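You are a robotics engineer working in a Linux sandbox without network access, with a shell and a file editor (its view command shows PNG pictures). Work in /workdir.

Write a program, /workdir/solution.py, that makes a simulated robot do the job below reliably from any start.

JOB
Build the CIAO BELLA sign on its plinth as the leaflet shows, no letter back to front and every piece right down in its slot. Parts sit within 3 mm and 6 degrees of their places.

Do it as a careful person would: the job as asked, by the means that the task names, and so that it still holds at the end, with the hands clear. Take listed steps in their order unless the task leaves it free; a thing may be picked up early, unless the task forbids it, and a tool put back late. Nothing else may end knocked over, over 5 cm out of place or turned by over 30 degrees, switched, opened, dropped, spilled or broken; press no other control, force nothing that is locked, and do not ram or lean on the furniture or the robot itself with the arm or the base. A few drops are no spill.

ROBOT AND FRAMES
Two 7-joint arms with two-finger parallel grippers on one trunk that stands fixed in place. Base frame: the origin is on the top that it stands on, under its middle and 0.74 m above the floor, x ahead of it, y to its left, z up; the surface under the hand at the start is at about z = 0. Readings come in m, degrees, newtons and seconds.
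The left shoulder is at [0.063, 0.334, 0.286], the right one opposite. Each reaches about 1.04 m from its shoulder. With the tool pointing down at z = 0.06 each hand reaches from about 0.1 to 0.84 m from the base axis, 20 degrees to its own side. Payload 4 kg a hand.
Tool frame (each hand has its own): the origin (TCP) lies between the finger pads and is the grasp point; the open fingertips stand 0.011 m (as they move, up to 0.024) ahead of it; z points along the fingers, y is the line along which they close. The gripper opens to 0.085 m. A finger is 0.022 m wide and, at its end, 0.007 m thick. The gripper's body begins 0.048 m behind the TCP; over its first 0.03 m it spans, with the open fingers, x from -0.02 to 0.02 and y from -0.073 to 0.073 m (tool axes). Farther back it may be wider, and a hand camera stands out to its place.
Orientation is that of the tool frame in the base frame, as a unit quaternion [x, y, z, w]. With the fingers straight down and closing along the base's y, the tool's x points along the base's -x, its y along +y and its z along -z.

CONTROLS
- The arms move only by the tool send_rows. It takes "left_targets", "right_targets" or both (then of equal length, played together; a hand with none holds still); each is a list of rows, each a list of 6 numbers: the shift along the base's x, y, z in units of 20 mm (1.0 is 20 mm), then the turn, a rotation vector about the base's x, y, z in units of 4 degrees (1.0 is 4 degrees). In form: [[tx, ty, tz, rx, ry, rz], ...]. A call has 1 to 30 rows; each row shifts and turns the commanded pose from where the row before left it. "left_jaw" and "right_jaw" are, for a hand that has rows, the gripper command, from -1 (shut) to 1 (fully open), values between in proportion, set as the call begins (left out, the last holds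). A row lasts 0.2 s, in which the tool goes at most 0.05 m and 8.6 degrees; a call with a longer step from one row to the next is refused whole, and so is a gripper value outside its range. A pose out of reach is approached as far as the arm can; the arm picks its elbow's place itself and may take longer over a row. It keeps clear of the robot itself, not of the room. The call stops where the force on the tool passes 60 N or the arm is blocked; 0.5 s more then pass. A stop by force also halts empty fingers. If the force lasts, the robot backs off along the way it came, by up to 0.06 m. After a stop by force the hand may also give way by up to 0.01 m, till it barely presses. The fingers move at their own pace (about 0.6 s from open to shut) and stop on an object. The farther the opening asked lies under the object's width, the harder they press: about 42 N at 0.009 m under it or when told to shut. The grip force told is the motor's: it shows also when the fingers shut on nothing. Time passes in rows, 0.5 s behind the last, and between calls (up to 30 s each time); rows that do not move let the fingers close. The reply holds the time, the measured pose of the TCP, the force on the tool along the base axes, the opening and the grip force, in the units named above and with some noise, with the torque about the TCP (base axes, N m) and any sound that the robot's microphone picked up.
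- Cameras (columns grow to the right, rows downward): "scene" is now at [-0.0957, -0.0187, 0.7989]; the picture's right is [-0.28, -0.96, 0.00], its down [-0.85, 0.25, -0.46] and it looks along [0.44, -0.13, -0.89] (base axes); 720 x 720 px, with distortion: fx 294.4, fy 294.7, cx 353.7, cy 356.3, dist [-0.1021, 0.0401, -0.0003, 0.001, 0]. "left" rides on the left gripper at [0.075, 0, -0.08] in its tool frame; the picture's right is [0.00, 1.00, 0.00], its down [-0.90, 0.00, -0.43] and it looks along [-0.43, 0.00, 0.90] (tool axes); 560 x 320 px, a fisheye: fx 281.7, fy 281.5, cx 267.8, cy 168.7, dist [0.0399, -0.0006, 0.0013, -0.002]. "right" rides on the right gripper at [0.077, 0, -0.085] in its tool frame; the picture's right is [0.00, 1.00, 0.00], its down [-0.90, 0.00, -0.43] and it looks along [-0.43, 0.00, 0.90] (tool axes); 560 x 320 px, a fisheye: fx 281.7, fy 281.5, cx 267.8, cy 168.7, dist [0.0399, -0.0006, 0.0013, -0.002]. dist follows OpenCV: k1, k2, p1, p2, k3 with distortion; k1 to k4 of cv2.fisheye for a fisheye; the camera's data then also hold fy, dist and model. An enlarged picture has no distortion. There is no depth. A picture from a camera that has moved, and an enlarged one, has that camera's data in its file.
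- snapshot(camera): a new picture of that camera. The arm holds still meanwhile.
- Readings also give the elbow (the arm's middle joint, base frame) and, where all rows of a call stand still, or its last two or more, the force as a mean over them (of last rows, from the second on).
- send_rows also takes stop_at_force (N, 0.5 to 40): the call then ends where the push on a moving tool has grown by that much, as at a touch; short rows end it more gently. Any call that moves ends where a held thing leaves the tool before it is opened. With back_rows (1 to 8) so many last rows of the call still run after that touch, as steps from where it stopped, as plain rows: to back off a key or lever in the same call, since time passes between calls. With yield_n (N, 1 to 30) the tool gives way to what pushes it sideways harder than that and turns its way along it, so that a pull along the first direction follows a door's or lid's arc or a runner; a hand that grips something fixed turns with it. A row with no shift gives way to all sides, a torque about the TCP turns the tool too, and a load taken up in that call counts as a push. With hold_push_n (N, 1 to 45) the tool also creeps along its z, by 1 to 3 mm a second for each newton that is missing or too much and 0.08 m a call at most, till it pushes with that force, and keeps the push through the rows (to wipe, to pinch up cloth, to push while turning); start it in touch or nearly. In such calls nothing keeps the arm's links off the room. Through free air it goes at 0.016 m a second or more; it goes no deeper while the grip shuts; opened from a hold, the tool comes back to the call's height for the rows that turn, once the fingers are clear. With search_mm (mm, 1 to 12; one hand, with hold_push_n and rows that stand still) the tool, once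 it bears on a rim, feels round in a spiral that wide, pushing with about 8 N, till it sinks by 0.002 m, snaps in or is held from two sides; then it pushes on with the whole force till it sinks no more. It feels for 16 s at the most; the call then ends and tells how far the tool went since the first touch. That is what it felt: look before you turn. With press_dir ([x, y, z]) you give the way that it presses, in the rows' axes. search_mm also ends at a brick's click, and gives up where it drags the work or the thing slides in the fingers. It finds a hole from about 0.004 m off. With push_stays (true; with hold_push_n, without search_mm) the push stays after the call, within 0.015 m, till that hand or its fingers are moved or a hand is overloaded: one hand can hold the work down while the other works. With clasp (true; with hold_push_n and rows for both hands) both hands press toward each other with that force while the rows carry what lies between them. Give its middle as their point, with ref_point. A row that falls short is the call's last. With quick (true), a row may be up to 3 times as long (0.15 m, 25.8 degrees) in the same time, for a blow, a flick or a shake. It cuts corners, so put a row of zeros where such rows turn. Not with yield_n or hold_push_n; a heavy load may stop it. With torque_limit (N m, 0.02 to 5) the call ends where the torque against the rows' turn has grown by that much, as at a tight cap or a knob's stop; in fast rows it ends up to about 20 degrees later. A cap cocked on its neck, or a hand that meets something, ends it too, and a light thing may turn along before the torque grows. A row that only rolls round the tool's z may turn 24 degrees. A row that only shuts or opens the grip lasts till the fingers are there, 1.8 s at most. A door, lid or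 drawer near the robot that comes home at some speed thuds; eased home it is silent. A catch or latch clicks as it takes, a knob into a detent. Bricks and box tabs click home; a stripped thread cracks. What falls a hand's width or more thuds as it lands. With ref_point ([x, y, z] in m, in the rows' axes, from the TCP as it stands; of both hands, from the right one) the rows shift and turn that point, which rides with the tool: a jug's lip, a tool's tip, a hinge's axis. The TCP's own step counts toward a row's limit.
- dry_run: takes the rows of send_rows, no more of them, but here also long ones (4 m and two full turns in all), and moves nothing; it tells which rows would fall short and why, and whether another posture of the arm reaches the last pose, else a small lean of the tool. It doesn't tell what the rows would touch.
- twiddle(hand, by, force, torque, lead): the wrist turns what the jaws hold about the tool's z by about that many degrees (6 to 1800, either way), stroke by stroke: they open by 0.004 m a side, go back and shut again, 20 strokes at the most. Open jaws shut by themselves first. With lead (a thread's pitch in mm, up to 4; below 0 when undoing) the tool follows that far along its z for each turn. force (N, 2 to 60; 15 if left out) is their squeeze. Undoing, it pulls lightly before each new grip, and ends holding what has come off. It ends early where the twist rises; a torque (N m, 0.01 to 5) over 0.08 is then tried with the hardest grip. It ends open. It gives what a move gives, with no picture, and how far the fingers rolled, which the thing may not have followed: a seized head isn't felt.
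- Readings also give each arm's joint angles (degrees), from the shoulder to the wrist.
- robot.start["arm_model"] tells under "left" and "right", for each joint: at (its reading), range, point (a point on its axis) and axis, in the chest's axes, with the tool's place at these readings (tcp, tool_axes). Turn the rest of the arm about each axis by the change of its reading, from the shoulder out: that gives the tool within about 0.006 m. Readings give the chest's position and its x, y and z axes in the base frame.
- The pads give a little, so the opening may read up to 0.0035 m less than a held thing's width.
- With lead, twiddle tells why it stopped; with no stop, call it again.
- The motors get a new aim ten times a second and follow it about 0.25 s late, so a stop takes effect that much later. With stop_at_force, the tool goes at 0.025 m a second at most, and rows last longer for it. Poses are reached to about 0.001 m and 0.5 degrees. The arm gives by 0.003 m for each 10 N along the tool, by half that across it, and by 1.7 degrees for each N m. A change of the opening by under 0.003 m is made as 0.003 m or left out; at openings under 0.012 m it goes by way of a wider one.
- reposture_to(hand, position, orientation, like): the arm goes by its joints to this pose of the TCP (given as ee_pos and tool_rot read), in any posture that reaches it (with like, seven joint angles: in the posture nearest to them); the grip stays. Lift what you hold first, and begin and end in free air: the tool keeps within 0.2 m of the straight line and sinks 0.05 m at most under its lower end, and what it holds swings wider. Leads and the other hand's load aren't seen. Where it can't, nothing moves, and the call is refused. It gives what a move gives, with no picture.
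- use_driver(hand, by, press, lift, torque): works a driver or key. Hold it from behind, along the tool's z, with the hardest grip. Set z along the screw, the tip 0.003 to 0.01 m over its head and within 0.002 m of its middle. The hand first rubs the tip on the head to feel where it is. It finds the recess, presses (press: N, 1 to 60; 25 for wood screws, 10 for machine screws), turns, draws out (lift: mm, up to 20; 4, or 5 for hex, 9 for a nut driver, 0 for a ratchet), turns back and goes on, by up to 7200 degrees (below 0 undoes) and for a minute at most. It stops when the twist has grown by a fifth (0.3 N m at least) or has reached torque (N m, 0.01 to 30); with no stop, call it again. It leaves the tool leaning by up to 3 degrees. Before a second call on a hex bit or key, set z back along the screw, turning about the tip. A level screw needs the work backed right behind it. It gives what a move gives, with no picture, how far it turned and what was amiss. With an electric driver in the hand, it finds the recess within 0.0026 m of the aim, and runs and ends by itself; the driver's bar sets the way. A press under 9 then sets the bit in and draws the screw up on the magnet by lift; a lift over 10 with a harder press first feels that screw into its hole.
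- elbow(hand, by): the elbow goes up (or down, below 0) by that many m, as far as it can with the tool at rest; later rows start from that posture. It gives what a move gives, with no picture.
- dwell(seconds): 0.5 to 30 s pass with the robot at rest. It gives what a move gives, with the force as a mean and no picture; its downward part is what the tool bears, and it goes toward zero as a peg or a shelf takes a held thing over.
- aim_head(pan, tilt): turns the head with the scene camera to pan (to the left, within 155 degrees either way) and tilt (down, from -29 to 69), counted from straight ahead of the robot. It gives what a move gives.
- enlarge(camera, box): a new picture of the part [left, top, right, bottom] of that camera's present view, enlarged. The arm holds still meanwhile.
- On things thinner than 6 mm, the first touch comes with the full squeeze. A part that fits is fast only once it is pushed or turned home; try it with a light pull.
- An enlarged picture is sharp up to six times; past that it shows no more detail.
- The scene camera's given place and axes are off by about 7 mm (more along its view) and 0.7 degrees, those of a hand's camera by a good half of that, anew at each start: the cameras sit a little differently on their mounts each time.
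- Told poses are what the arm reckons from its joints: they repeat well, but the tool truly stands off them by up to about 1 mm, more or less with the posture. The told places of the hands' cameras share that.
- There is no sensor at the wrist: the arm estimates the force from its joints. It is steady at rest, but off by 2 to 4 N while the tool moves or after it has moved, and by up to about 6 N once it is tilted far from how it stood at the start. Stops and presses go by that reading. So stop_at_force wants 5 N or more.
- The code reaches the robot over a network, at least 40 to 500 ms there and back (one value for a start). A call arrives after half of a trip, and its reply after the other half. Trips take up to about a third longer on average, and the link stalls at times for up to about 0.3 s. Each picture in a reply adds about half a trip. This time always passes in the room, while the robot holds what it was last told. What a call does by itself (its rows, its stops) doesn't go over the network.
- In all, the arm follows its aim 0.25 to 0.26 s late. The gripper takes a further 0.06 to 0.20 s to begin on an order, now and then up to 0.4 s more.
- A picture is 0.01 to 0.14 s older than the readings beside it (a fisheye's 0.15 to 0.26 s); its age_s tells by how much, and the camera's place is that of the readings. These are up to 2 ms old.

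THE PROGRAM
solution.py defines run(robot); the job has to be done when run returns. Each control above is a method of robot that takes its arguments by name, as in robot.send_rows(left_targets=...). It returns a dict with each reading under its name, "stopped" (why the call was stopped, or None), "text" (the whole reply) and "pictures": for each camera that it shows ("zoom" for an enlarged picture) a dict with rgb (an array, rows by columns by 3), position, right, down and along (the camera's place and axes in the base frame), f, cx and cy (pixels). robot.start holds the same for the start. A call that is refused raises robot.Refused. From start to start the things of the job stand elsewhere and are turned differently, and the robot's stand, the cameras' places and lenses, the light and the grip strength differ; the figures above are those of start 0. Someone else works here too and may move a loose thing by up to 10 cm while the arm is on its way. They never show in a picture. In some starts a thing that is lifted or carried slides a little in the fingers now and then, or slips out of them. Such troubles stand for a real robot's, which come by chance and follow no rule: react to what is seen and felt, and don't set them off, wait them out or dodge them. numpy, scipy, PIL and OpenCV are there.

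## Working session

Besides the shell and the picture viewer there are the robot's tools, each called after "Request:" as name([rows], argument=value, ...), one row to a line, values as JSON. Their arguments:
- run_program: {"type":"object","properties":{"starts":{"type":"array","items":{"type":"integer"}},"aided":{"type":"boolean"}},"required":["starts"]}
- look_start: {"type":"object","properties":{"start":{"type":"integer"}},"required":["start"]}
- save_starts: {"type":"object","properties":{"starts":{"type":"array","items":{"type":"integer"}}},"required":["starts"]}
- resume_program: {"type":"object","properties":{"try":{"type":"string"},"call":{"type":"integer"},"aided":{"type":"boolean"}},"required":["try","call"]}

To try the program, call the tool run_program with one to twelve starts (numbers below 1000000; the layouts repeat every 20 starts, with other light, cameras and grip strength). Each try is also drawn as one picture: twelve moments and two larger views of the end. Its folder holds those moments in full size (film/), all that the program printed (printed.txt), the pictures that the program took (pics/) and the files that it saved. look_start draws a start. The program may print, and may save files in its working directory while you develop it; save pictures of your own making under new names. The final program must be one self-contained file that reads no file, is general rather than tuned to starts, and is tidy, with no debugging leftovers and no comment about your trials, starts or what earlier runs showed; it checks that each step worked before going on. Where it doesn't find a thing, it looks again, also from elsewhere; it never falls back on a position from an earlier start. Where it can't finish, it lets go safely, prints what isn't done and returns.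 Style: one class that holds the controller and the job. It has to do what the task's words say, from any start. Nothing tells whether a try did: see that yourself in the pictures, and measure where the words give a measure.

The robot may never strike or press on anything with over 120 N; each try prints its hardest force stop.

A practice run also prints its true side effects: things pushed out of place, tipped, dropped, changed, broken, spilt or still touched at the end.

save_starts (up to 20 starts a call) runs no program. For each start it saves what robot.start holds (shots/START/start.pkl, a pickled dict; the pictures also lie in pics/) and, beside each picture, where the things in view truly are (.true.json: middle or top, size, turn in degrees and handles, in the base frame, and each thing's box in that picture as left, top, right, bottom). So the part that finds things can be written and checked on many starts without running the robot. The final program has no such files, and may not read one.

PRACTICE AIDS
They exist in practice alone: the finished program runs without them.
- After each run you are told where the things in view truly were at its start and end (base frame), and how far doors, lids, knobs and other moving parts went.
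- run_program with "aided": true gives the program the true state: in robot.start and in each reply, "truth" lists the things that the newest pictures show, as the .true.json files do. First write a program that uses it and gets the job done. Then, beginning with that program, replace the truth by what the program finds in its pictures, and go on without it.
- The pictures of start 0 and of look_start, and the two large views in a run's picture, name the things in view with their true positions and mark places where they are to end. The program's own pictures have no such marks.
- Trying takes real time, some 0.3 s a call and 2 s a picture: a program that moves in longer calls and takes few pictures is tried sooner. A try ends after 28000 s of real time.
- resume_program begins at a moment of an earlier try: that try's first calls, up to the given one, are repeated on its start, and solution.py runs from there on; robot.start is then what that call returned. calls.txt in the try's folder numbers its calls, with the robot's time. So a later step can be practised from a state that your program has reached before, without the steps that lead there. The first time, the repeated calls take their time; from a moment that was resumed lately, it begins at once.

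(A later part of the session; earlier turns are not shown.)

View /workdir/pics/a.png

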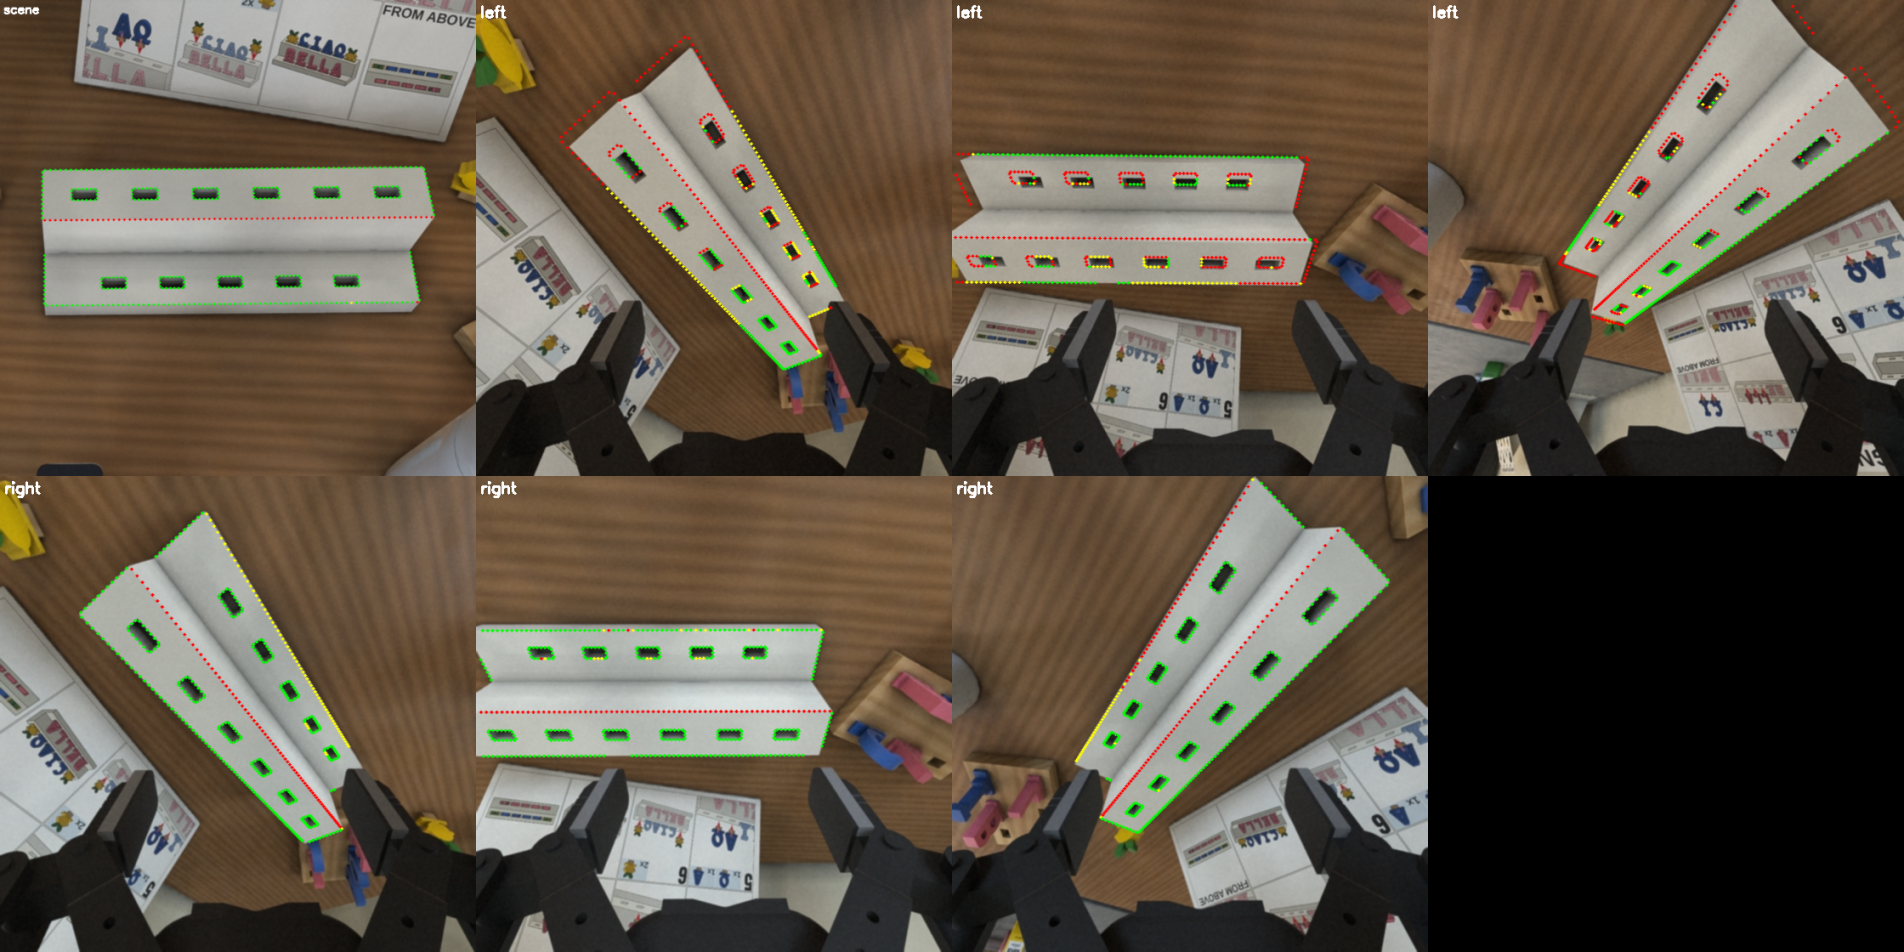

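```bash
cd /workdir && wc -l src/*.py && cat build.sh && cat src/a_geom.py
```

```text
  428 src/a_geom.py
  273 src/b_motion.py
  323 src/c_vision.py
  178 src/d_search.py
   99 src/e_plan.py
  196 src/f_job.py
 1497 total
#!/bin/bash
# build.sh          -> solution.py (final) and dev/sol.py
# build.sh dev [f]  -> solution.py with the harness (and an experiment file) appended
cd /workdir
cat src/[a-z]_*.py > dev/sol.py
if [ "$1" = dev ]; then cat dev/sol.py dev/harness.py $2 > solution.py; elif [ "$1" = final ]; then cp dev/sol.py solution.py; fi
"""Builds the CIAO BELLA sign: each piece is found by its shape and set in its slot.

Poses are 4 x 4 matrices in metres. The frame of a piece, and that of the plinth, has x along
the reading direction, y to the back and z up; a piece's origin is the underside of its foot.
"""
import itertools
from collections import Counter
from types import SimpleNamespace

import cv2
import numpy as np
from numpy.linalg import inv, norm
from scipy.linalg import block_diag
from scipy.ndimage import gaussian_filter1d
from scipy.spatial.transform import Rotation

MM = 1e-3
HANDS = ("left", "right")

# The leaflet's steps 2 to 6, as (piece, step of the plinth, slot from the left).
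LEAFLET_ORDER = (
    ("pink B", "low", 0), ("pink E", "low", 1),
    ("pink L", "low", 2), ("pink L", "low", 3), ("pink A", "low", 4),
    ("blue C", "high", 1), ("blue I", "high", 2),
    ("blue A", "high", 3), ("blue O", "high", 4),
    ("yellow lemon", "high", 0), ("yellow lemon", "high", 5),
)

# Sizes of the kit.
PLINTH_HALF = (0.185, 0.057)
RISER_Y = 0.001
STEPS = {"low": (5, -0.033, 0.026), "high": (6, 0.029, 0.092)}  # slots, their y, their z
SLOT_PITCH = 0.058
SLOT_HALF = (0.0122, 0.0062)
TAB = 0.016
THICKNESS = 0.016
HOLDER_HALF, HOLDER_TOP = (0.105, 0.06), 0.022
RELIEF_CELL = 0.00025
LEAFLET_HALF, LEAFLET_LENGTH, LEAFLET_LEAN = 0.21, 0.297, 27

# Ranges of hue, each with the least saturation.
COLOURS = {"pink": [(-32, 11, 0.3)], "blue": [(195, 250, 0.33)],
           "yellow": [(36, 62, 0.78), (60, 150, 0.36)], "wood": [(17, 42, 0.36)]}
PIECE_COLOURS = ("pink", "blue", "yellow")
SURE_DOUBT, LOST_DOUBT = 0.35, 0.55  # bounds on how much a picture speaks against a piece

# The hand and the arm.
PINCH = 0.012  # from the TCP to the part of the pads that holds a piece
APPROACH = 0.06  # how far over its grasp a hand stops to look
ARRIVAL, HOVER = 0.096, 0.046  # the same for a piece over its seat
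APPROACH_SPARE, RELEASE_SPARE = 0.02, 0.011  # how much wider than a piece the fingers open
FULL_OPENING = 0.085
LINK_RADIUS = 0.048
JOINT_LOW = np.array([-150, -60, -1, 14, -150, 12, -160])
JOINT_HIGH = np.array([150, 100, 1, 143, 150, 113, 160])


def shift(x=0.0, y=0.0, z=0.0):
    pose = np.eye(4)
    pose[:3, 3] = x, y, z
    return pose


def turn(axis, degrees):
    i, j = {"x": (1, 2), "y": (2, 0), "z": (0, 1)}[axis]
    cos, sin = np.cos(np.radians(degrees)), np.sin(np.radians(degrees))
    pose = np.eye(4)
    pose[i, i], pose[i, j], pose[j, i], pose[j, j] = cos, -sin, sin, cos
    return pose


def frame(origin, rotation):
    pose = shift(*origin)
    pose[:3, :3] = rotation
    return pose


def from_twist(twist):
    return frame(twist[:3], Rotation.from_rotvec(twist[3:]).as_matrix())


def to_twist(pose):
    return np.r_[pose[:3, 3], Rotation.from_matrix(pose[:3, :3]).as_rotvec()]


def apart(a, b):
    """The distance (m) and the angle (degrees) between two poses."""
    twist = to_twist(inv(a) @ b)
    return norm(twist[:3]), np.degrees(norm(twist[3:]))


def blend(a, b, share):
    return a @ from_twist(share * to_twist(inv(a) @ b))


def moved(pose, points):
    return np.asarray(points) @ pose[:3, :3].T + pose[:3, 3]


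def unit(vectors):
    return vectors / np.maximum(norm(vectors, axis=-1, keepdims=True), 1e-12)


def ramp(values, zero, one):
    return np.clip((values - zero) / (one - zero), 0, 1)


def lean(pose):
    """How far the z of a pose is from upright, in degrees."""
    return np.degrees(np.arccos(np.clip(pose[2, 2], -1, 1)))


def heading(pose):
    return np.degrees(np.arctan2(pose[1, 0], pose[0, 0]))


def error(millimetres, degrees):
    """The expected error of a pose along and about its three axes."""
    return np.r_[np.ones(3) * millimetres * MM, np.radians(np.ones(3) * degrees)]


def subset(table, keep):
    return SimpleNamespace(**{name: rows[keep] for name, rows in vars(table).items()})


def ball(centre, radius):
    return centre + radius * unit(np.array(list(itertools.product((-1, 0, 1), repeat=3))))


def require(condition, trouble):
    if not condition:
        raise RuntimeError(trouble)


# Solids are boxes with rounded edges: (pose, half sizes, radius).

def box(pose, low, high):
    low, high = np.array(low), np.array(high)
    return pose @ shift(*(low + high) / 2), (high - low) / 2, 0.0


def rod(a, b, radius):
    a, b = np.array(a, float), np.array(b, float)
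    rotation = Rotation.align_vectors([b - a], [[0, 0, 1]])[0].as_matrix()
    return frame((a + b) / 2, rotation), np.array([0, 0, norm(b - a) / 2]), radius


def placed(pose, solids):
    return [(pose @ own, half, radius) for own, half, radius in solids]


def stacked(solids):
    poses, halves, radii = (np.array(part) for part in zip(*solids))
    return SimpleNamespace(into=inv(poses), half=halves, radius=radii)


def within(stack, points):
    """The points in the frame of each solid of a stack."""
    return points @ stack.into[:, :3, :3].transpose(0, 2, 1) + stack.into[:, None, :3, 3]


def distances(stack, points):
    """How far each point is from each solid, below zero inside."""
    x, y, z = (np.abs(within(stack, points)) - stack.half[:, None]).transpose(2, 0, 1)
    outside = np.sqrt(sum(np.maximum(beyond, 0) ** 2 for beyond in (x, y, z)))
    return outside + np.minimum(np.maximum(np.maximum(x, y), z), 0) - stack.radius[:, None]


def least_gap(stack, points):
    """The least distance of points from solids, told up to 0.03 m."""
    middle = points.mean(axis=0)
    near = distances(stack, middle[None])[:, 0] < norm(points - middle, axis=1).max() + 0.03
    return distances(subset(stack, near), points).min(initial=0.03)


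def hidden(solids, points, eye):
    """Which points have a solid between themselves and the eye."""
    stack = stacked(solids)
    start = within(stack, points)
    ray = within(stack, eye[None]) - start + 1e-12
    half = (stack.half + stack.radius[:, None])[:, None]
    a, b = (-half - start) / ray, (half - start) / ray
    enter, leave = np.minimum(a, b).max(axis=2), np.maximum(a, b).min(axis=2)
    return ((enter < leave) & (leave > 0) & (enter < 1)).any(axis=0)


def skin(solids, spacing):
    """Points on the faces of boxes."""
    points = []
    for pose, half, _ in solids:
        axes = [np.linspace(-1, 1, int(np.ceil(2 * h / spacing)) + 1) for h in half]
        grid = np.array(list(itertools.product(*axes)))
        points.append(moved(pose, grid[np.abs(grid).max(axis=1) == 1] * half))
    return np.vstack(points)


def hand_solids(opening):
    """The gripper with its linkage and cameras, in the tool frame."""
    tool, pad = np.eye(4), opening / 2
    tip = np.sqrt(0.057 ** 2 - (pad - 0.005) ** 2) - 0.032
    hinge, knuckle = (pad + 0.0075, tip - 0.044), (pad + 0.0255, tip - 0.051)
    links = ((hinge, (0.0127, -0.076), 0.02), (hinge, knuckle, 0.0135),
             (knuckle, (0.06, -0.061 - 0.3 * opening), 0.0135))
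    finger = [box(tool, (-0.011, pad, tip - 0.0375), (0.011, pad + 0.007, tip)),
              box(tool, (-0.008, pad + 0.007, tip - 0.042), (0.008, pad + 0.0125, tip - 0.006))]
    for (y0, z0), (y1, z1), width in links:
        along = shift(0, y0, z0) @ turn("x", np.degrees(np.arctan2(z1 - z0, y1 - y0)))
        length = np.hypot(y1 - y0, z1 - z0)
        finger.append(box(along, (-width, -0.005, -0.006), (width, length + 0.005, 0.006)))
    other = [(np.diag([1, -1, 1, 1]) @ pose @ np.diag([1, -1, 1, 1]), half, radius)
             for pose, half, radius in finger]
    return finger + other + [
        box(tool, (-0.015, -0.02, -0.065), (0.015, 0.02, -0.047)),
        box(tool, (-0.015, -0.04, -0.1), (0.015, 0.04, -0.065)),
        box(tool, (-0.036, -0.036, -0.17), (0.036, 0.036, -0.095)),
        box(tool, (-0.053, -0.016, -0.12), (-0.03, 0.016, -0.08)),
        box(tool, (0.036, -0.045, -0.167), (0.077, 0.045, -0.127)),
        box(tool, (0.036, -0.008, -0.122), (0.07, 0.008, -0.1)),
        box(shift(0.081, 0, -0.098) @ turn("y", -25), (-0.014, -0.016, -0.013),
            (0.014, 0.016, 0.011)),
    ]


def arc(x, z, rx, rz, start, end):
    angles = np.radians(np.linspace(start, end, int(abs(end - start) / 15) + 2))
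    return list(zip(x + rx * np.cos(angles), z + rz * np.sin(angles)))


def mirrored(outline):
    return [(-x, z) for x, z in reversed(outline)]


def drawings():
    """The faces of the pieces in mm over the foot: their parts as (half thickness, outline,
    holes), whether they read the same from behind, and where the fingers take them."""
    half_a = [(9, 11.4), (11.8, 0), (23.3, 0), (7.7, 58)]
    half_i = [(13, 0), (13, 11), (5.5, 11), (5.5, 47), (13, 47), (13, 58)]
    half_lemon = ([(7, 0)] + arc(0, 18, 21, 17, -70.5, -13) + [(24.3, 16.1), (26, 18), (24.3, 19.9)]
                  + arc(0, 18, 21, 17, 13, 84))
    leaf = [(9.8, 33), (14.5, 37.3), (17.8, 43.2), (18.8, 50.6), (11.6, 48.9), (5.8, 45),
            (2, 39.8), (0.7, 34.9)]
    bowls = arc(2.5, 18, 18, 18, -90, 48) + arc(1.2, 41.5, 16.5, 16.5, -33, 90)
    return {
        "A": ([(8, half_a + mirrored(half_a), [(-5.6, 23), (0, 45), (5.6, 23)])], True, (0, 40)),
        "B": ([(8, [(-19.5, 58), (-19.5, 0)] + bowls,
                [(-8.5, 11), (-8.5, 25)] + arc(2.5, 18, 7, 7, 90, -90),
                [(-8.5, 36), (-8.5, 47)] + arc(1.2, 41.5, 5.5, 5.5, 90, -90))], False, (-5, 41)),
        "C": ([(8, arc(3, 29, 23.5, 29, 50, 310) + arc(3, 29, 12.5, 18, 305, 55))],
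              False, (-8, 43)),
        "E": ([(8, [(-18, 0), (18, 0), (18, 11), (-7, 11), (-7, 24), (13, 24), (13, 35), (-7, 35),
                    (-7, 47), (18, 47), (18, 58), (-18, 58)])], False, (-7, 42)),
        "I": ([(8, half_i + mirrored(half_i))], True, (0, 42)),
        "L": ([(8, [(-18, 0), (18, 0), (18, 11), (-7, 11), (-7, 58), (-18, 58)])],
              False, (-12.5, 41)),
        "O": ([(8, arc(0, 29, 22.5, 29, 0, 360)[1:], arc(0, 29, 11.5, 18, 360, 0)[1:])],
              True, (0, 44)),
        "lemon": ([(8, half_lemon + mirrored(half_lemon)), (6, leaf), (6, mirrored(leaf))],
                  True, (0, 24)),
    }


def edge_points(a, b, spacing):
    count = max(1, round(norm(b - a) / spacing))
    return a + (b - a) * ((np.arange(count) + 0.5) / count)[:, None]


def edge_table(edges):
    """Joins edges into arrays with a row for each point. An edge is (points, its direction,
    the normals of its two faces, the direction away from the body)."""
    names = ("point", "along", "first", "second", "away")
    return SimpleNamespace(**{
        name: np.vstack([np.broadcast_to(edge[i], edge[0].shape) for edge in edges])
        for i, name in enumerate(names)})


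def inside(relief, points):
    """Which points lie in a piece, given the map of its half thickness over x and z."""
    cells = np.clip(np.rint((points[..., ::2] + 0.04) / RELIEF_CELL).astype(int), 0, len(relief) - 1)
    return np.abs(points[..., 1]) < relief[cells[..., 1], cells[..., 0]]


def piece_model(parts, symmetric, pinch):
    """All that vision and planning need to know of one shape."""
    foot = (9, [(-25, -6), (25, -6), (25, 0), (-25, 0)])
    prisms = [(half * MM, [(np.array(loop) + (0, 6)) * MM for loop in loops])
              for half, *loops in parts + [foot]]
    relief, edges, across = np.zeros((480, 480)), [], np.array([0.0, 1.0, 0.0])
    for half, loops in prisms:
        cells = [np.rint((loop + 0.04) / RELIEF_CELL).astype(np.int32) for loop in loops]
        relief = np.maximum(relief, cv2.fillPoly(np.zeros_like(relief), cells, half - 0.3 * MM))
        for loop in loops:
            corners = np.insert(loop, 1, 0, axis=1)
            along = unit(np.roll(corners, -1, axis=0) - corners)
            outward = np.cross(across, along)
            for i, (a, b) in enumerate(zip(corners, np.roll(corners, -1, axis=0))):
                edges += [(edge_points(a, b, 3 * MM) + side * half, along[i], outward[i], side,
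                           outward[i] + side) for side in (across, -across)]
                if outward[i - 1] @ along[i] < 0:
                    ridge = edge_points(a - across * half, a + across * half, 3 * MM)
                    edges.append((ridge, across, outward[i - 1], outward[i],
                                  outward[i - 1] + outward[i]))
    table = edge_table(edges)
    covered = inside(relief, table.point + 0.6 * MM * table.first - 0.5 * MM * table.second)
    outline = np.vstack([loops[0] for _, loops in prisms[:-1]])
    (left, _), (right, top) = outline.min(axis=0), outline.max(axis=0)
    own = np.eye(4)
    solids = [box(own, (left, -0.008, 0.006), (right, 0.008, top)),
              box(own, (-0.025, -0.009, 0), (0.025, 0.009, 0.006)),
              box(own, (-0.012, -0.006, -TAB), (0.012, 0.006, 0))]
    return SimpleNamespace(
        prisms=prisms, edges=subset(table, ~covered), relief=cv2.erode(relief, np.ones((5, 5))),
        solids=solids, skin=skin(solids, 0.01), symmetric=symmetric,
        ends=(0.003, 0.05) if right < 0.025 else (outline[outline[:, 0].argmax(), 1], 2 * right),
        middle=np.array([0, 0, top / 2]), pinch=np.array([pinch[0], 0, pinch[1] + 6]) * MM)


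def slot_pose(step, index):
    count, y, z = STEPS[step]
    return shift((index - (count - 1) / 2) * SLOT_PITCH, y, z)


def plinth_model():
    """The plinth's solids, the edges of its top faces and slots, and pairs of points on and
    beside it of which the first looks whiter."""
    length, depth = PLINTH_HALF
    up, edges, solids, pairs = np.array([0.0, 0.0, 1.0]), [], [], []

    def rectangle(middle, half, spacing, sides, sign):
        corners = middle + np.array([(-1, -1, 0), (1, -1, 0), (1, 1, 0), (-1, 1, 0)]) * (*half, 0)
        for i in sides:
            a, b = corners[i], corners[(i + 1) % 4]
            away = sign * np.cross(unit(b - a), up)
            edges.append((edge_points(a, b, spacing), unit(b - a), away, up, away))

    for step, front, back, sides in (("low", -depth, RISER_Y, (0, 1, 3)),
                                     ("high", RISER_Y, depth, (0, 1, 2, 3))):
        count, y, z = STEPS[step]
        solids.append(box(np.eye(4), (-length, front, 0), (length, back, z)))
        rectangle(np.array([0, (front + back) / 2, z]), (length, (back - front) / 2),
                  5 * MM, sides, 1)
        for index in range(count):
            slot = slot_pose(step, index)[:3, 3]
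            rectangle(slot, SLOT_HALF, 4 * MM, range(4), -1)
            pairs += [(slot + (side * 0.018, 0, 0), slot + (side * 0.007, 0, 0)) for side in (-1, 1)]
        pairs += [((side * (length - 0.005), y + dy, z), (side * (length + 0.01), y + dy, z))
                  for side in (-1, 1) for dy in (-0.012, 0.012)]
    for x in np.linspace(-0.174, 0.174, 7):
        pairs += [((x, depth - 0.005, STEPS["high"][2]), (x, depth + 0.006, STEPS["high"][2])),
                  ((x, 0.005 - depth, STEPS["low"][2]), (x, -depth - 0.012, 0))]
    return SimpleNamespace(edges=edge_table(edges), solids=solids, pairs=np.array(pairs), relief=None)


def holder_pairs():
    """Pairs of points just within and just without the border of a holder's top."""
    length, depth = HOLDER_HALF
    border = [((x, side * depth), (0, side)) for x in np.linspace(-0.095, 0.095, 9) for side in (-1, 1)]
    border += [((side * length, y), (side, 0)) for y in np.linspace(-0.05, 0.05, 6) for side in (-1, 1)]
    return np.array([[(*np.add(point, np.multiply(out, offset)), HOLDER_TOP) for offset in (-0.005, 0.006)]
                     for point, out in border])


def leaflet_pairs():
    """Pairs of points just within and just without the border of the leaning leaflet."""
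    pairs = [((side * (LEAFLET_HALF - 0.005), 0, z), (side * (LEAFLET_HALF + 0.007), 0, z))
             for side in (-1, 1) for z in np.linspace(0.02, LEAFLET_LENGTH - 0.02, 8)]
    for x in np.linspace(-0.19, 0.19, 8):
        pairs += [((x, 0, 0.006), (x, 0, -0.008)),
                  ((x, 0, LEAFLET_LENGTH - 0.006), (x, 0, LEAFLET_LENGTH + 0.008))]
    return moved(turn("x", -LEAFLET_LEAN), pairs)


# Pictures.

def estimate(pose, expected_error, pivot=(0, 0, 0), **more):
    """A pose that pictures may correct, by about the expected error at a pivot in its frame."""
    lever = np.eye(6)
    lever[:3, 3:] = np.cross(pivot, np.eye(3))
    return SimpleNamespace(pose=pose, prior=pose, weight=lever / expected_error[:, None], **more)


def expect(thing, pose, expected_error, pivot=(0, 0, 0)):
    vars(thing).update(vars(estimate(pose, expected_error, pivot)))


def told_pose(picture):
    axes = np.column_stack([picture["right"], picture["down"], picture["along"]])
    return frame(picture["position"], Rotation.from_matrix(axes).as_matrix())


def to_pixels(view, points):
    """Where an undistorted picture shows points that are given in the camera's frame."""
    return points[..., :2] / np.maximum(points[..., 2:], 1e-3) * view.f + view.centre


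def to_rays(view, pixels):
    return np.insert((pixels - view.centre) / view.f, 2, 1, axis=-1)


def sampled(image, pixels, outside=0.0):
    return cv2.remap(image, pixels.astype(np.float32), None, cv2.INTER_LINEAR,
                     borderValue=(outside,) * 3)


def colour_share(rgb, colour):
    """How surely each pixel has one of the colours of the job, from 0 to 1."""
    hue, saturation, value = cv2.split(cv2.cvtColor(rgb, cv2.COLOR_RGB2HSV))
    share = 0
    for low, high, palest in COLOURS[colour]:
        off = np.abs((hue - (low + high) / 2 + 180) % 360 - 180) - (high - low) / 2
        share = np.maximum(share, ramp(off, 4, -4) * ramp(saturation, palest - 0.05, palest + 0.05))
    return (share * ramp(value, 12, 24)).astype(np.float32)


def silhouette(model, to_camera, view, size):
    """The pixels that a piece covers."""
    image = np.zeros((size, size), np.uint8)
    for half, loops in model.prisms:
        faces = [[np.rint(16 * to_pixels(view, moved(to_camera, np.insert(loop, 1, y, axis=1))))
                  .astype(np.int32) for loop in loops] for y in (-half, half)]
        cv2.fillPoly(image, faces[0], 1, shift=4)
        for front, back in zip(*faces):
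            for wall in np.stack([front, np.roll(front, 1, 0), np.roll(back, 1, 0), back], axis=1):
                cv2.fillConvexPoly(image, wall, 1, shift=4)
    return image


def grown(mask, pixels):
    return cv2.dilate(mask, cv2.getStructuringElement(cv2.MORPH_ELLIPSE, (2 * pixels + 1,) * 2))
```

```bash
cd /workdir && cat src/b_motion.py
```

```text
class SignBuilder:
    """The controller of the two arms and the job that they do."""

    def __init__(self, robot):
        self.robot = robot
        self.state = dict(robot.start)
        self.lens = dict(robot.start["pictures"])
        self.aim = {hand: self.tool(hand) for hand in HANDS}
        self.arms = {hand: self.arm_geometry(hand) for hand in HANDS}
        self.camera_mount = {hand: inv(self.tool(hand)) @ told_pose(self.lens[hand])
                             for hand in HANDS}
        self.camera_error = {"left": estimate(np.eye(4), error(4, 0.4)),
                             "right": estimate(np.eye(4), error(4, 0.4)),
                             "scene": estimate(np.eye(4), error(8, 0.7))}
        self.models = {shape: piece_model(*drawing) for shape, drawing in drawings().items()}
        self.skins = {}
        self.held = {hand: None for hand in HANDS}
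        self.table = None
        self.plinth = None
        self.leaflet = None
        self.holders = []
        self.pieces = []

    # ------------------------------------------------------------------ the arms

    def tool(self, hand):
        rotation = Rotation.from_quat(self.state[f"{hand}_tool_rot"]).as_matrix()
        return frame(self.state[f"{hand}_ee_pos"], rotation)

    def joints(self, hand):
        return np.array(self.state[f"{hand}_joint angles"])

    def opening(self, hand):
        return self.state[f"{hand}_gripper_width"]

    def arm_geometry(self, hand):
        model = self.state["arm_model"][hand]
        points = np.array(model["point"])
        shoulder = np.add(self.state["chest position"], (*points[0, :2], points[1, 2]))
        return SimpleNamespace(shoulder=shoulder, side=-np.sign(model["axis"][0][2]),
                               upper=norm(points[3] - points[1]), fore=norm(points[5] - points[3]),
                               wrist=norm(model["tcp"] - points[5]))

    def forward(self, hand, joints):
        """The tool's pose at these joint angles, and the shoulder, elbow and wrist."""
        arm = self.arms[hand]
        q = joints * (-arm.side, 1, arm.side, 1, arm.side, 1, arm.side)
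        elbow = shift(*arm.shoulder) @ turn("z", q[0]) @ turn("y", q[1]) @ shift(z=arm.upper)
        wrist = elbow @ turn("z", q[2]) @ turn("y", q[3]) @ shift(z=arm.fore)
        tool = wrist @ turn("z", q[4]) @ turn("y", q[5]) @ turn("z", q[6] + 180)
        return tool @ shift(z=arm.wrist), np.array([arm.shoulder, elbow[:3, 3], wrist[:3, 3]])

    def posture(self, hand, pose, near=None):
        """The joint angles for a pose with the elbow straight up. With `near` they are unwrapped
        toward those angles; without, None stands for a pose that is not well within reach."""
        arm = self.arms[hand]
        reach = pose[:3, 3] - arm.wrist * pose[:3, 2] - arm.shoulder
        cos = (reach @ reach - arm.upper ** 2 - arm.fore ** 2) / (2 * arm.upper * arm.fore)
        bend = np.arccos(np.clip(cos, -1, 1))
        pitch = (np.arctan2(norm(reach[:2]), reach[2])
                 - np.arctan2(arm.fore * np.sin(bend), arm.upper + arm.fore * np.cos(bend)))
        swing, pitch, bend = np.degrees([np.arctan2(reach[1], reach[0]), pitch, bend])
        rest = inv(turn("z", swing) @ turn("y", pitch + bend)) @ pose @ turn("z", 180)
        wrist = np.degrees([np.arctan2(rest[1, 2], rest[0, 2]), np.arccos(np.clip(rest[2, 2], -1, 1)),
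                            np.arctan2(rest[2, 1], -rest[2, 0])])
        joints = np.r_[-arm.side * swing, pitch, 0, bend, wrist * (arm.side, 1, arm.side)]
        if near is not None:
            joints[6] += 360 * round((near[4] + near[6] - joints[4] - joints[6]) / 360)
            return joints
        return joints if np.all((JOINT_LOW <= joints) & (joints <= JOINT_HIGH)) else None

    def resting(self, hand):
        """The posture in which an arm waits: high and turned out of the other's way."""
        return np.array([-65, 0, 0, 98, 0, 82, np.clip(self.joints(hand)[6], -100, 100)])

    # ------------------------------------------------------------------ what is in the way

    def arm_solids(self, hand, joints):
        tool, (shoulder, elbow, wrist) = self.forward(hand, joints)
        flange = moved(tool, (0, 0, -0.19))
        links = [rod(a, b, LINK_RADIUS) for a, b in ((shoulder, elbow), (elbow, wrist),
                                                      (wrist, flange))]
        swing = shift(*shoulder) @ turn("z", -self.arms[hand].side * joints[0])
        return links + [box(swing, (-0.046, -0.075, -0.09), (0.046, 0.075, 0.05))]

    def trunk_solids(self):
        bases = [rod(arm.shoulder * (1, 1, 0), arm.shoulder, LINK_RADIUS)
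                 for arm in self.arms.values()]
        return bases + [rod((0, 0, 0), (0, 0, 0.09), 0.048), rod((-0.01, 0, 0.1), (-0.1, 0, 0.66), 0.022),
                        box(np.eye(4), (-0.06, -0.03, 0.05), (0.075, 0.03, 0.14))]

    def thing_solids(self, pieces):
        """The plinth, the leaflet and the given pieces."""
        solids = [solid for piece in pieces for solid in placed(piece.pose, piece.model.solids[:2])]
        if self.plinth:
            solids += placed(self.plinth.pose, self.plinth.model.solids)
        if self.leaflet is not None:
            solids.append(box(self.leaflet @ turn("x", -LEAFLET_LEAN), (-LEAFLET_HALF - 0.005, -0.005, 0),
                              (LEAFLET_HALF + 0.005, 0.06, LEAFLET_LENGTH + 0.005)))
        return solids

    def holder_solids(self):
        return [box(pose, (*np.negative(HOLDER_HALF), 0), (*HOLDER_HALF, HOLDER_TOP)) for pose in self.holders]

    def obstacles(self, hand, without=None, other_resting=True):
        """All that a hand has to keep clear of. Till the table has been seen, that is whatever
        is lower than the leaflet."""
        other = HANDS[hand == "left"]
        world = np.eye(4)
        room = [box(world, (-2, -2, -1), (2, 2, 0 if self.table else LEAFLET_LENGTH))]
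        room += self.holder_solids()
        if self.table:
            room += [box(world, (self.table.far, -2, 0), (2, 2, 2)),
                     box(world, (-2, -2, 0), (2, self.table.right - 0.1, 0.28))]
        joints = self.resting(other) if other_resting else self.joints(other)
        robot = self.trunk_solids() + self.arm_solids(other, joints) + [
            box(self.forward(other, joints)[0], (-0.053, -0.074, -0.17), (0.097, 0.074, 0.025))]
        pieces = [piece for piece in self.pieces if piece is not without and piece.grip is None]
        return stacked(room + self.thing_solids(pieces)
                       + [(pose, half, radius + 0.008) for pose, half, radius in robot])

    def clearance(self, hand, pose, opening, obstacles, load=None):
        """The least gap that the hand, its arm and a load (points in the tool frame) leave."""
        key = round(opening, 3)
        if key not in self.skins:
            self.skins[key] = skin(hand_solids(key), 0.011)
        points = moved(pose, self.skins[key] if load is None else np.vstack([self.skins[key], load]))
        shoulder, elbow, wrist = self.forward(hand, self.posture(hand, pose, np.zeros(7)))[1]
        links = np.vstack([np.linspace(moved(pose, (0, 0, -0.19)), wrist, 4),
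                           np.linspace(wrist, elbow, 8)])
        upper_arm = np.clip((points - shoulder) @ unit(elbow - shoulder), 0, None)
        own = norm(points - shoulder - upper_arm[:, None] * unit(elbow - shoulder), axis=1)
        return min(least_gap(obstacles, points), own.min() - LINK_RADIUS - 0.012,
                   distances(obstacles, links).min() - LINK_RADIUS)

    def load(self, hand):
        piece = self.held[hand]
        return None if piece is None else moved(piece.grip, piece.model.skin)

    # ------------------------------------------------------------------ moving

    @staticmethod
    def line(start, end, stride=0.04):
        distance, angle = apart(start, end)
        count = int(max(distance / stride, angle / 8)) + 1
        return [blend(start, end, share) for share in np.arange(1, count + 1) / count]

    def sweep(self, hand, start, end, straight):
        """Poses between two postures, eased at both ends: the tool turns as the joints would
        turn it, and goes either straight or as the joints would take it."""
        shares = np.linspace(0, 1, 41)
        ends = [self.forward(hand, joints)[0][:3, 3] for joints in (start, end)]

        def at(share):
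            pose = self.forward(hand, start + share * (end - start))[0]
            return frame(ends[0] + share * (ends[1] - ends[0]), pose[:3, :3]) if straight else pose

        steps = [apart(a, b) for a, b in itertools.pairwise(map(at, shares))]
        rows = np.r_[0, np.cumsum([max(d / 0.042, a / 7.8, 1e-6) for d, a in steps])]
        pace = np.r_[0.5, np.ones(int(rows[-1])), 0.5]
        return [at(share) for share in np.interp(np.cumsum(pace) / pace.sum() * rows[-1], rows, shares)]

    def route(self, hand, start, joints, goal, opening, obstacles, load=None):
        """The lowest clear way from a pose and its joint angles to a posture, or None."""
        end = self.forward(hand, goal)[0]
        gaps = [self.clearance(hand, pose, opening, obstacles, load) for pose in (start, end)]
        for height in (0, 0.18, 0.21, 0.24, 0.27, 0.31, 0.35, 0.4):
            if 0 < height < min(start[2, 3], end[2, 3]):
                continue
            up, over = (shift(z=max(0, height - pose[2, 3])) @ pose for pose in (start, end))
            rise = self.line(start, up) if height > start[2, 3] else []
            sink = self.line(over, end) if height > end[2, 3] else []
            if any(self.posture(hand, pose) is None for pose in sink):
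                continue
            first = self.posture(hand, up, joints)
            if first[3] < 5:
                continue
            for straight in (True, False):
                across = self.sweep(hand, first, self.posture(hand, over, goal), straight)
                if straight and not all(
                        8 < q[3] < 142 and q[5] > 10 and abs(q[0]) < 150
                        for q in (self.posture(hand, pose, goal) for pose in across)):
                    continue
                path = rise + across + sink
                if self.is_clear(hand, [start] + path, gaps, opening, obstacles, load):
                    return path
        return None

    def is_clear(self, hand, path, end_gaps, opening, obstacles, load):
        """Whether a path keeps a good gap, which may narrow only toward its tight ends."""
        for a, b in itertools.pairwise(path):
            for pose in (blend(a, b, 0.5), b):
                wanted = min([0.018] + [gap - 0.002 + 0.1 * norm((pose - end)[:3, 3])
                                        for gap, end in zip(end_gaps, (path[0], path[-1]))])
                if self.clearance(hand, pose, opening, obstacles, load) < wanted:
                    return False
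        return True

    @staticmethod
    def rows(path):
        return [np.r_[(b[:3, 3] - a[:3, 3]) / 0.02,
                      Rotation.from_matrix(b[:3, :3] @ a[:3, :3].T).as_rotvec(degrees=True) / 4].tolist()
                for a, b in itertools.pairwise(path)]

    def in_reach(self, hand, path):
        """Asks the robot whether it can follow a path from where the hand is."""
        kept = np.unique(np.linspace(0, len(path) - 1, min(len(path), 30)).round().astype(int))
        rows = self.rows([self.aim[hand]] + [path[i] for i in kept])
        return "fall short" not in self.robot.dry_run(**{f"{hand}_targets": rows})["text"]

    def follow(self, hand, path, opening=None, **options):
        """Takes the tool through poses. Returns why it stopped, or None."""
        if opening is not None:
            options[f"{hand}_jaw"] = 2 * opening / FULL_OPENING - 1
        for first in range(0, len(path), 30):
            part = path[first:first + 30]
            options[f"{hand}_targets"] = self.rows([self.aim[hand]] + part)
            reply = self.robot.send_rows(**options)
            self.state.update(reply)
            measured = self.tool(hand)
            if reply["stopped"] or "hold_push_n" in options or apart(part[-1], measured)[0] > 0.004:
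                self.aim[hand] = measured
            else:
                self.aim[hand] = blend(part[-1], measured, 0.3)
            if reply["stopped"]:
                return reply["stopped"]
        return None

    def slide(self, hand, pose, stride=0.03, **options):
        return self.follow(hand, self.line(self.aim[hand], pose, stride), **options)

    def set_opening(self, hand, opening):
        self.follow(hand, [self.aim[hand]] * 3, opening)

    def reposture(self, hand, goal):
        pose = self.forward(hand, goal)[0]
        try:
            reply = self.robot.reposture_to(
                hand=hand, position=pose[:3, 3].tolist(), like=goal.tolist(),
                orientation=Rotation.from_matrix(pose[:3, :3]).as_quat().tolist())
        except self.robot.Refused:
            return False
        self.state.update(reply)
        self.aim[hand] = self.tool(hand)
        return not reply["stopped"]

    def travel(self, hand, goal, opening=None):
        """Takes an arm clear of everything to a posture. Returns whether it got there."""
        width = max(self.opening(hand), opening or 0)
        path = self.route(hand, self.aim[hand], self.joints(hand), goal, width,
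                          self.obstacles(hand, other_resting=False), self.load(hand))
        if path is None:
            return False
        if not self.in_reach(hand, path):
            upright = self.posture(hand, self.aim[hand])
            if upright is None or not self.reposture(hand, upright) or not self.in_reach(hand, path):
                return False
        if self.follow(hand, path, opening):
            return False
        if abs(self.joints(hand)[2]) > 30 or abs(self.joints(hand)[6]) > 168:
            self.reposture(hand, goal)
        return apart(self.tool(hand), path[-1])[0] < 0.005

    def rest(self, hand):
        """Takes an arm to where it waits. Returns whether it is there."""
        goal = self.resting(hand)
        return apart(self.tool(hand), self.forward(hand, goal)[0])[0] < 0.03 or self.travel(hand, goal)

    def send(self, hand, goal, opening=None):
        """Takes one arm to a posture after the other has made room."""
        return self.rest(HANDS[hand == "left"]) and self.travel(hand, goal, opening)
```

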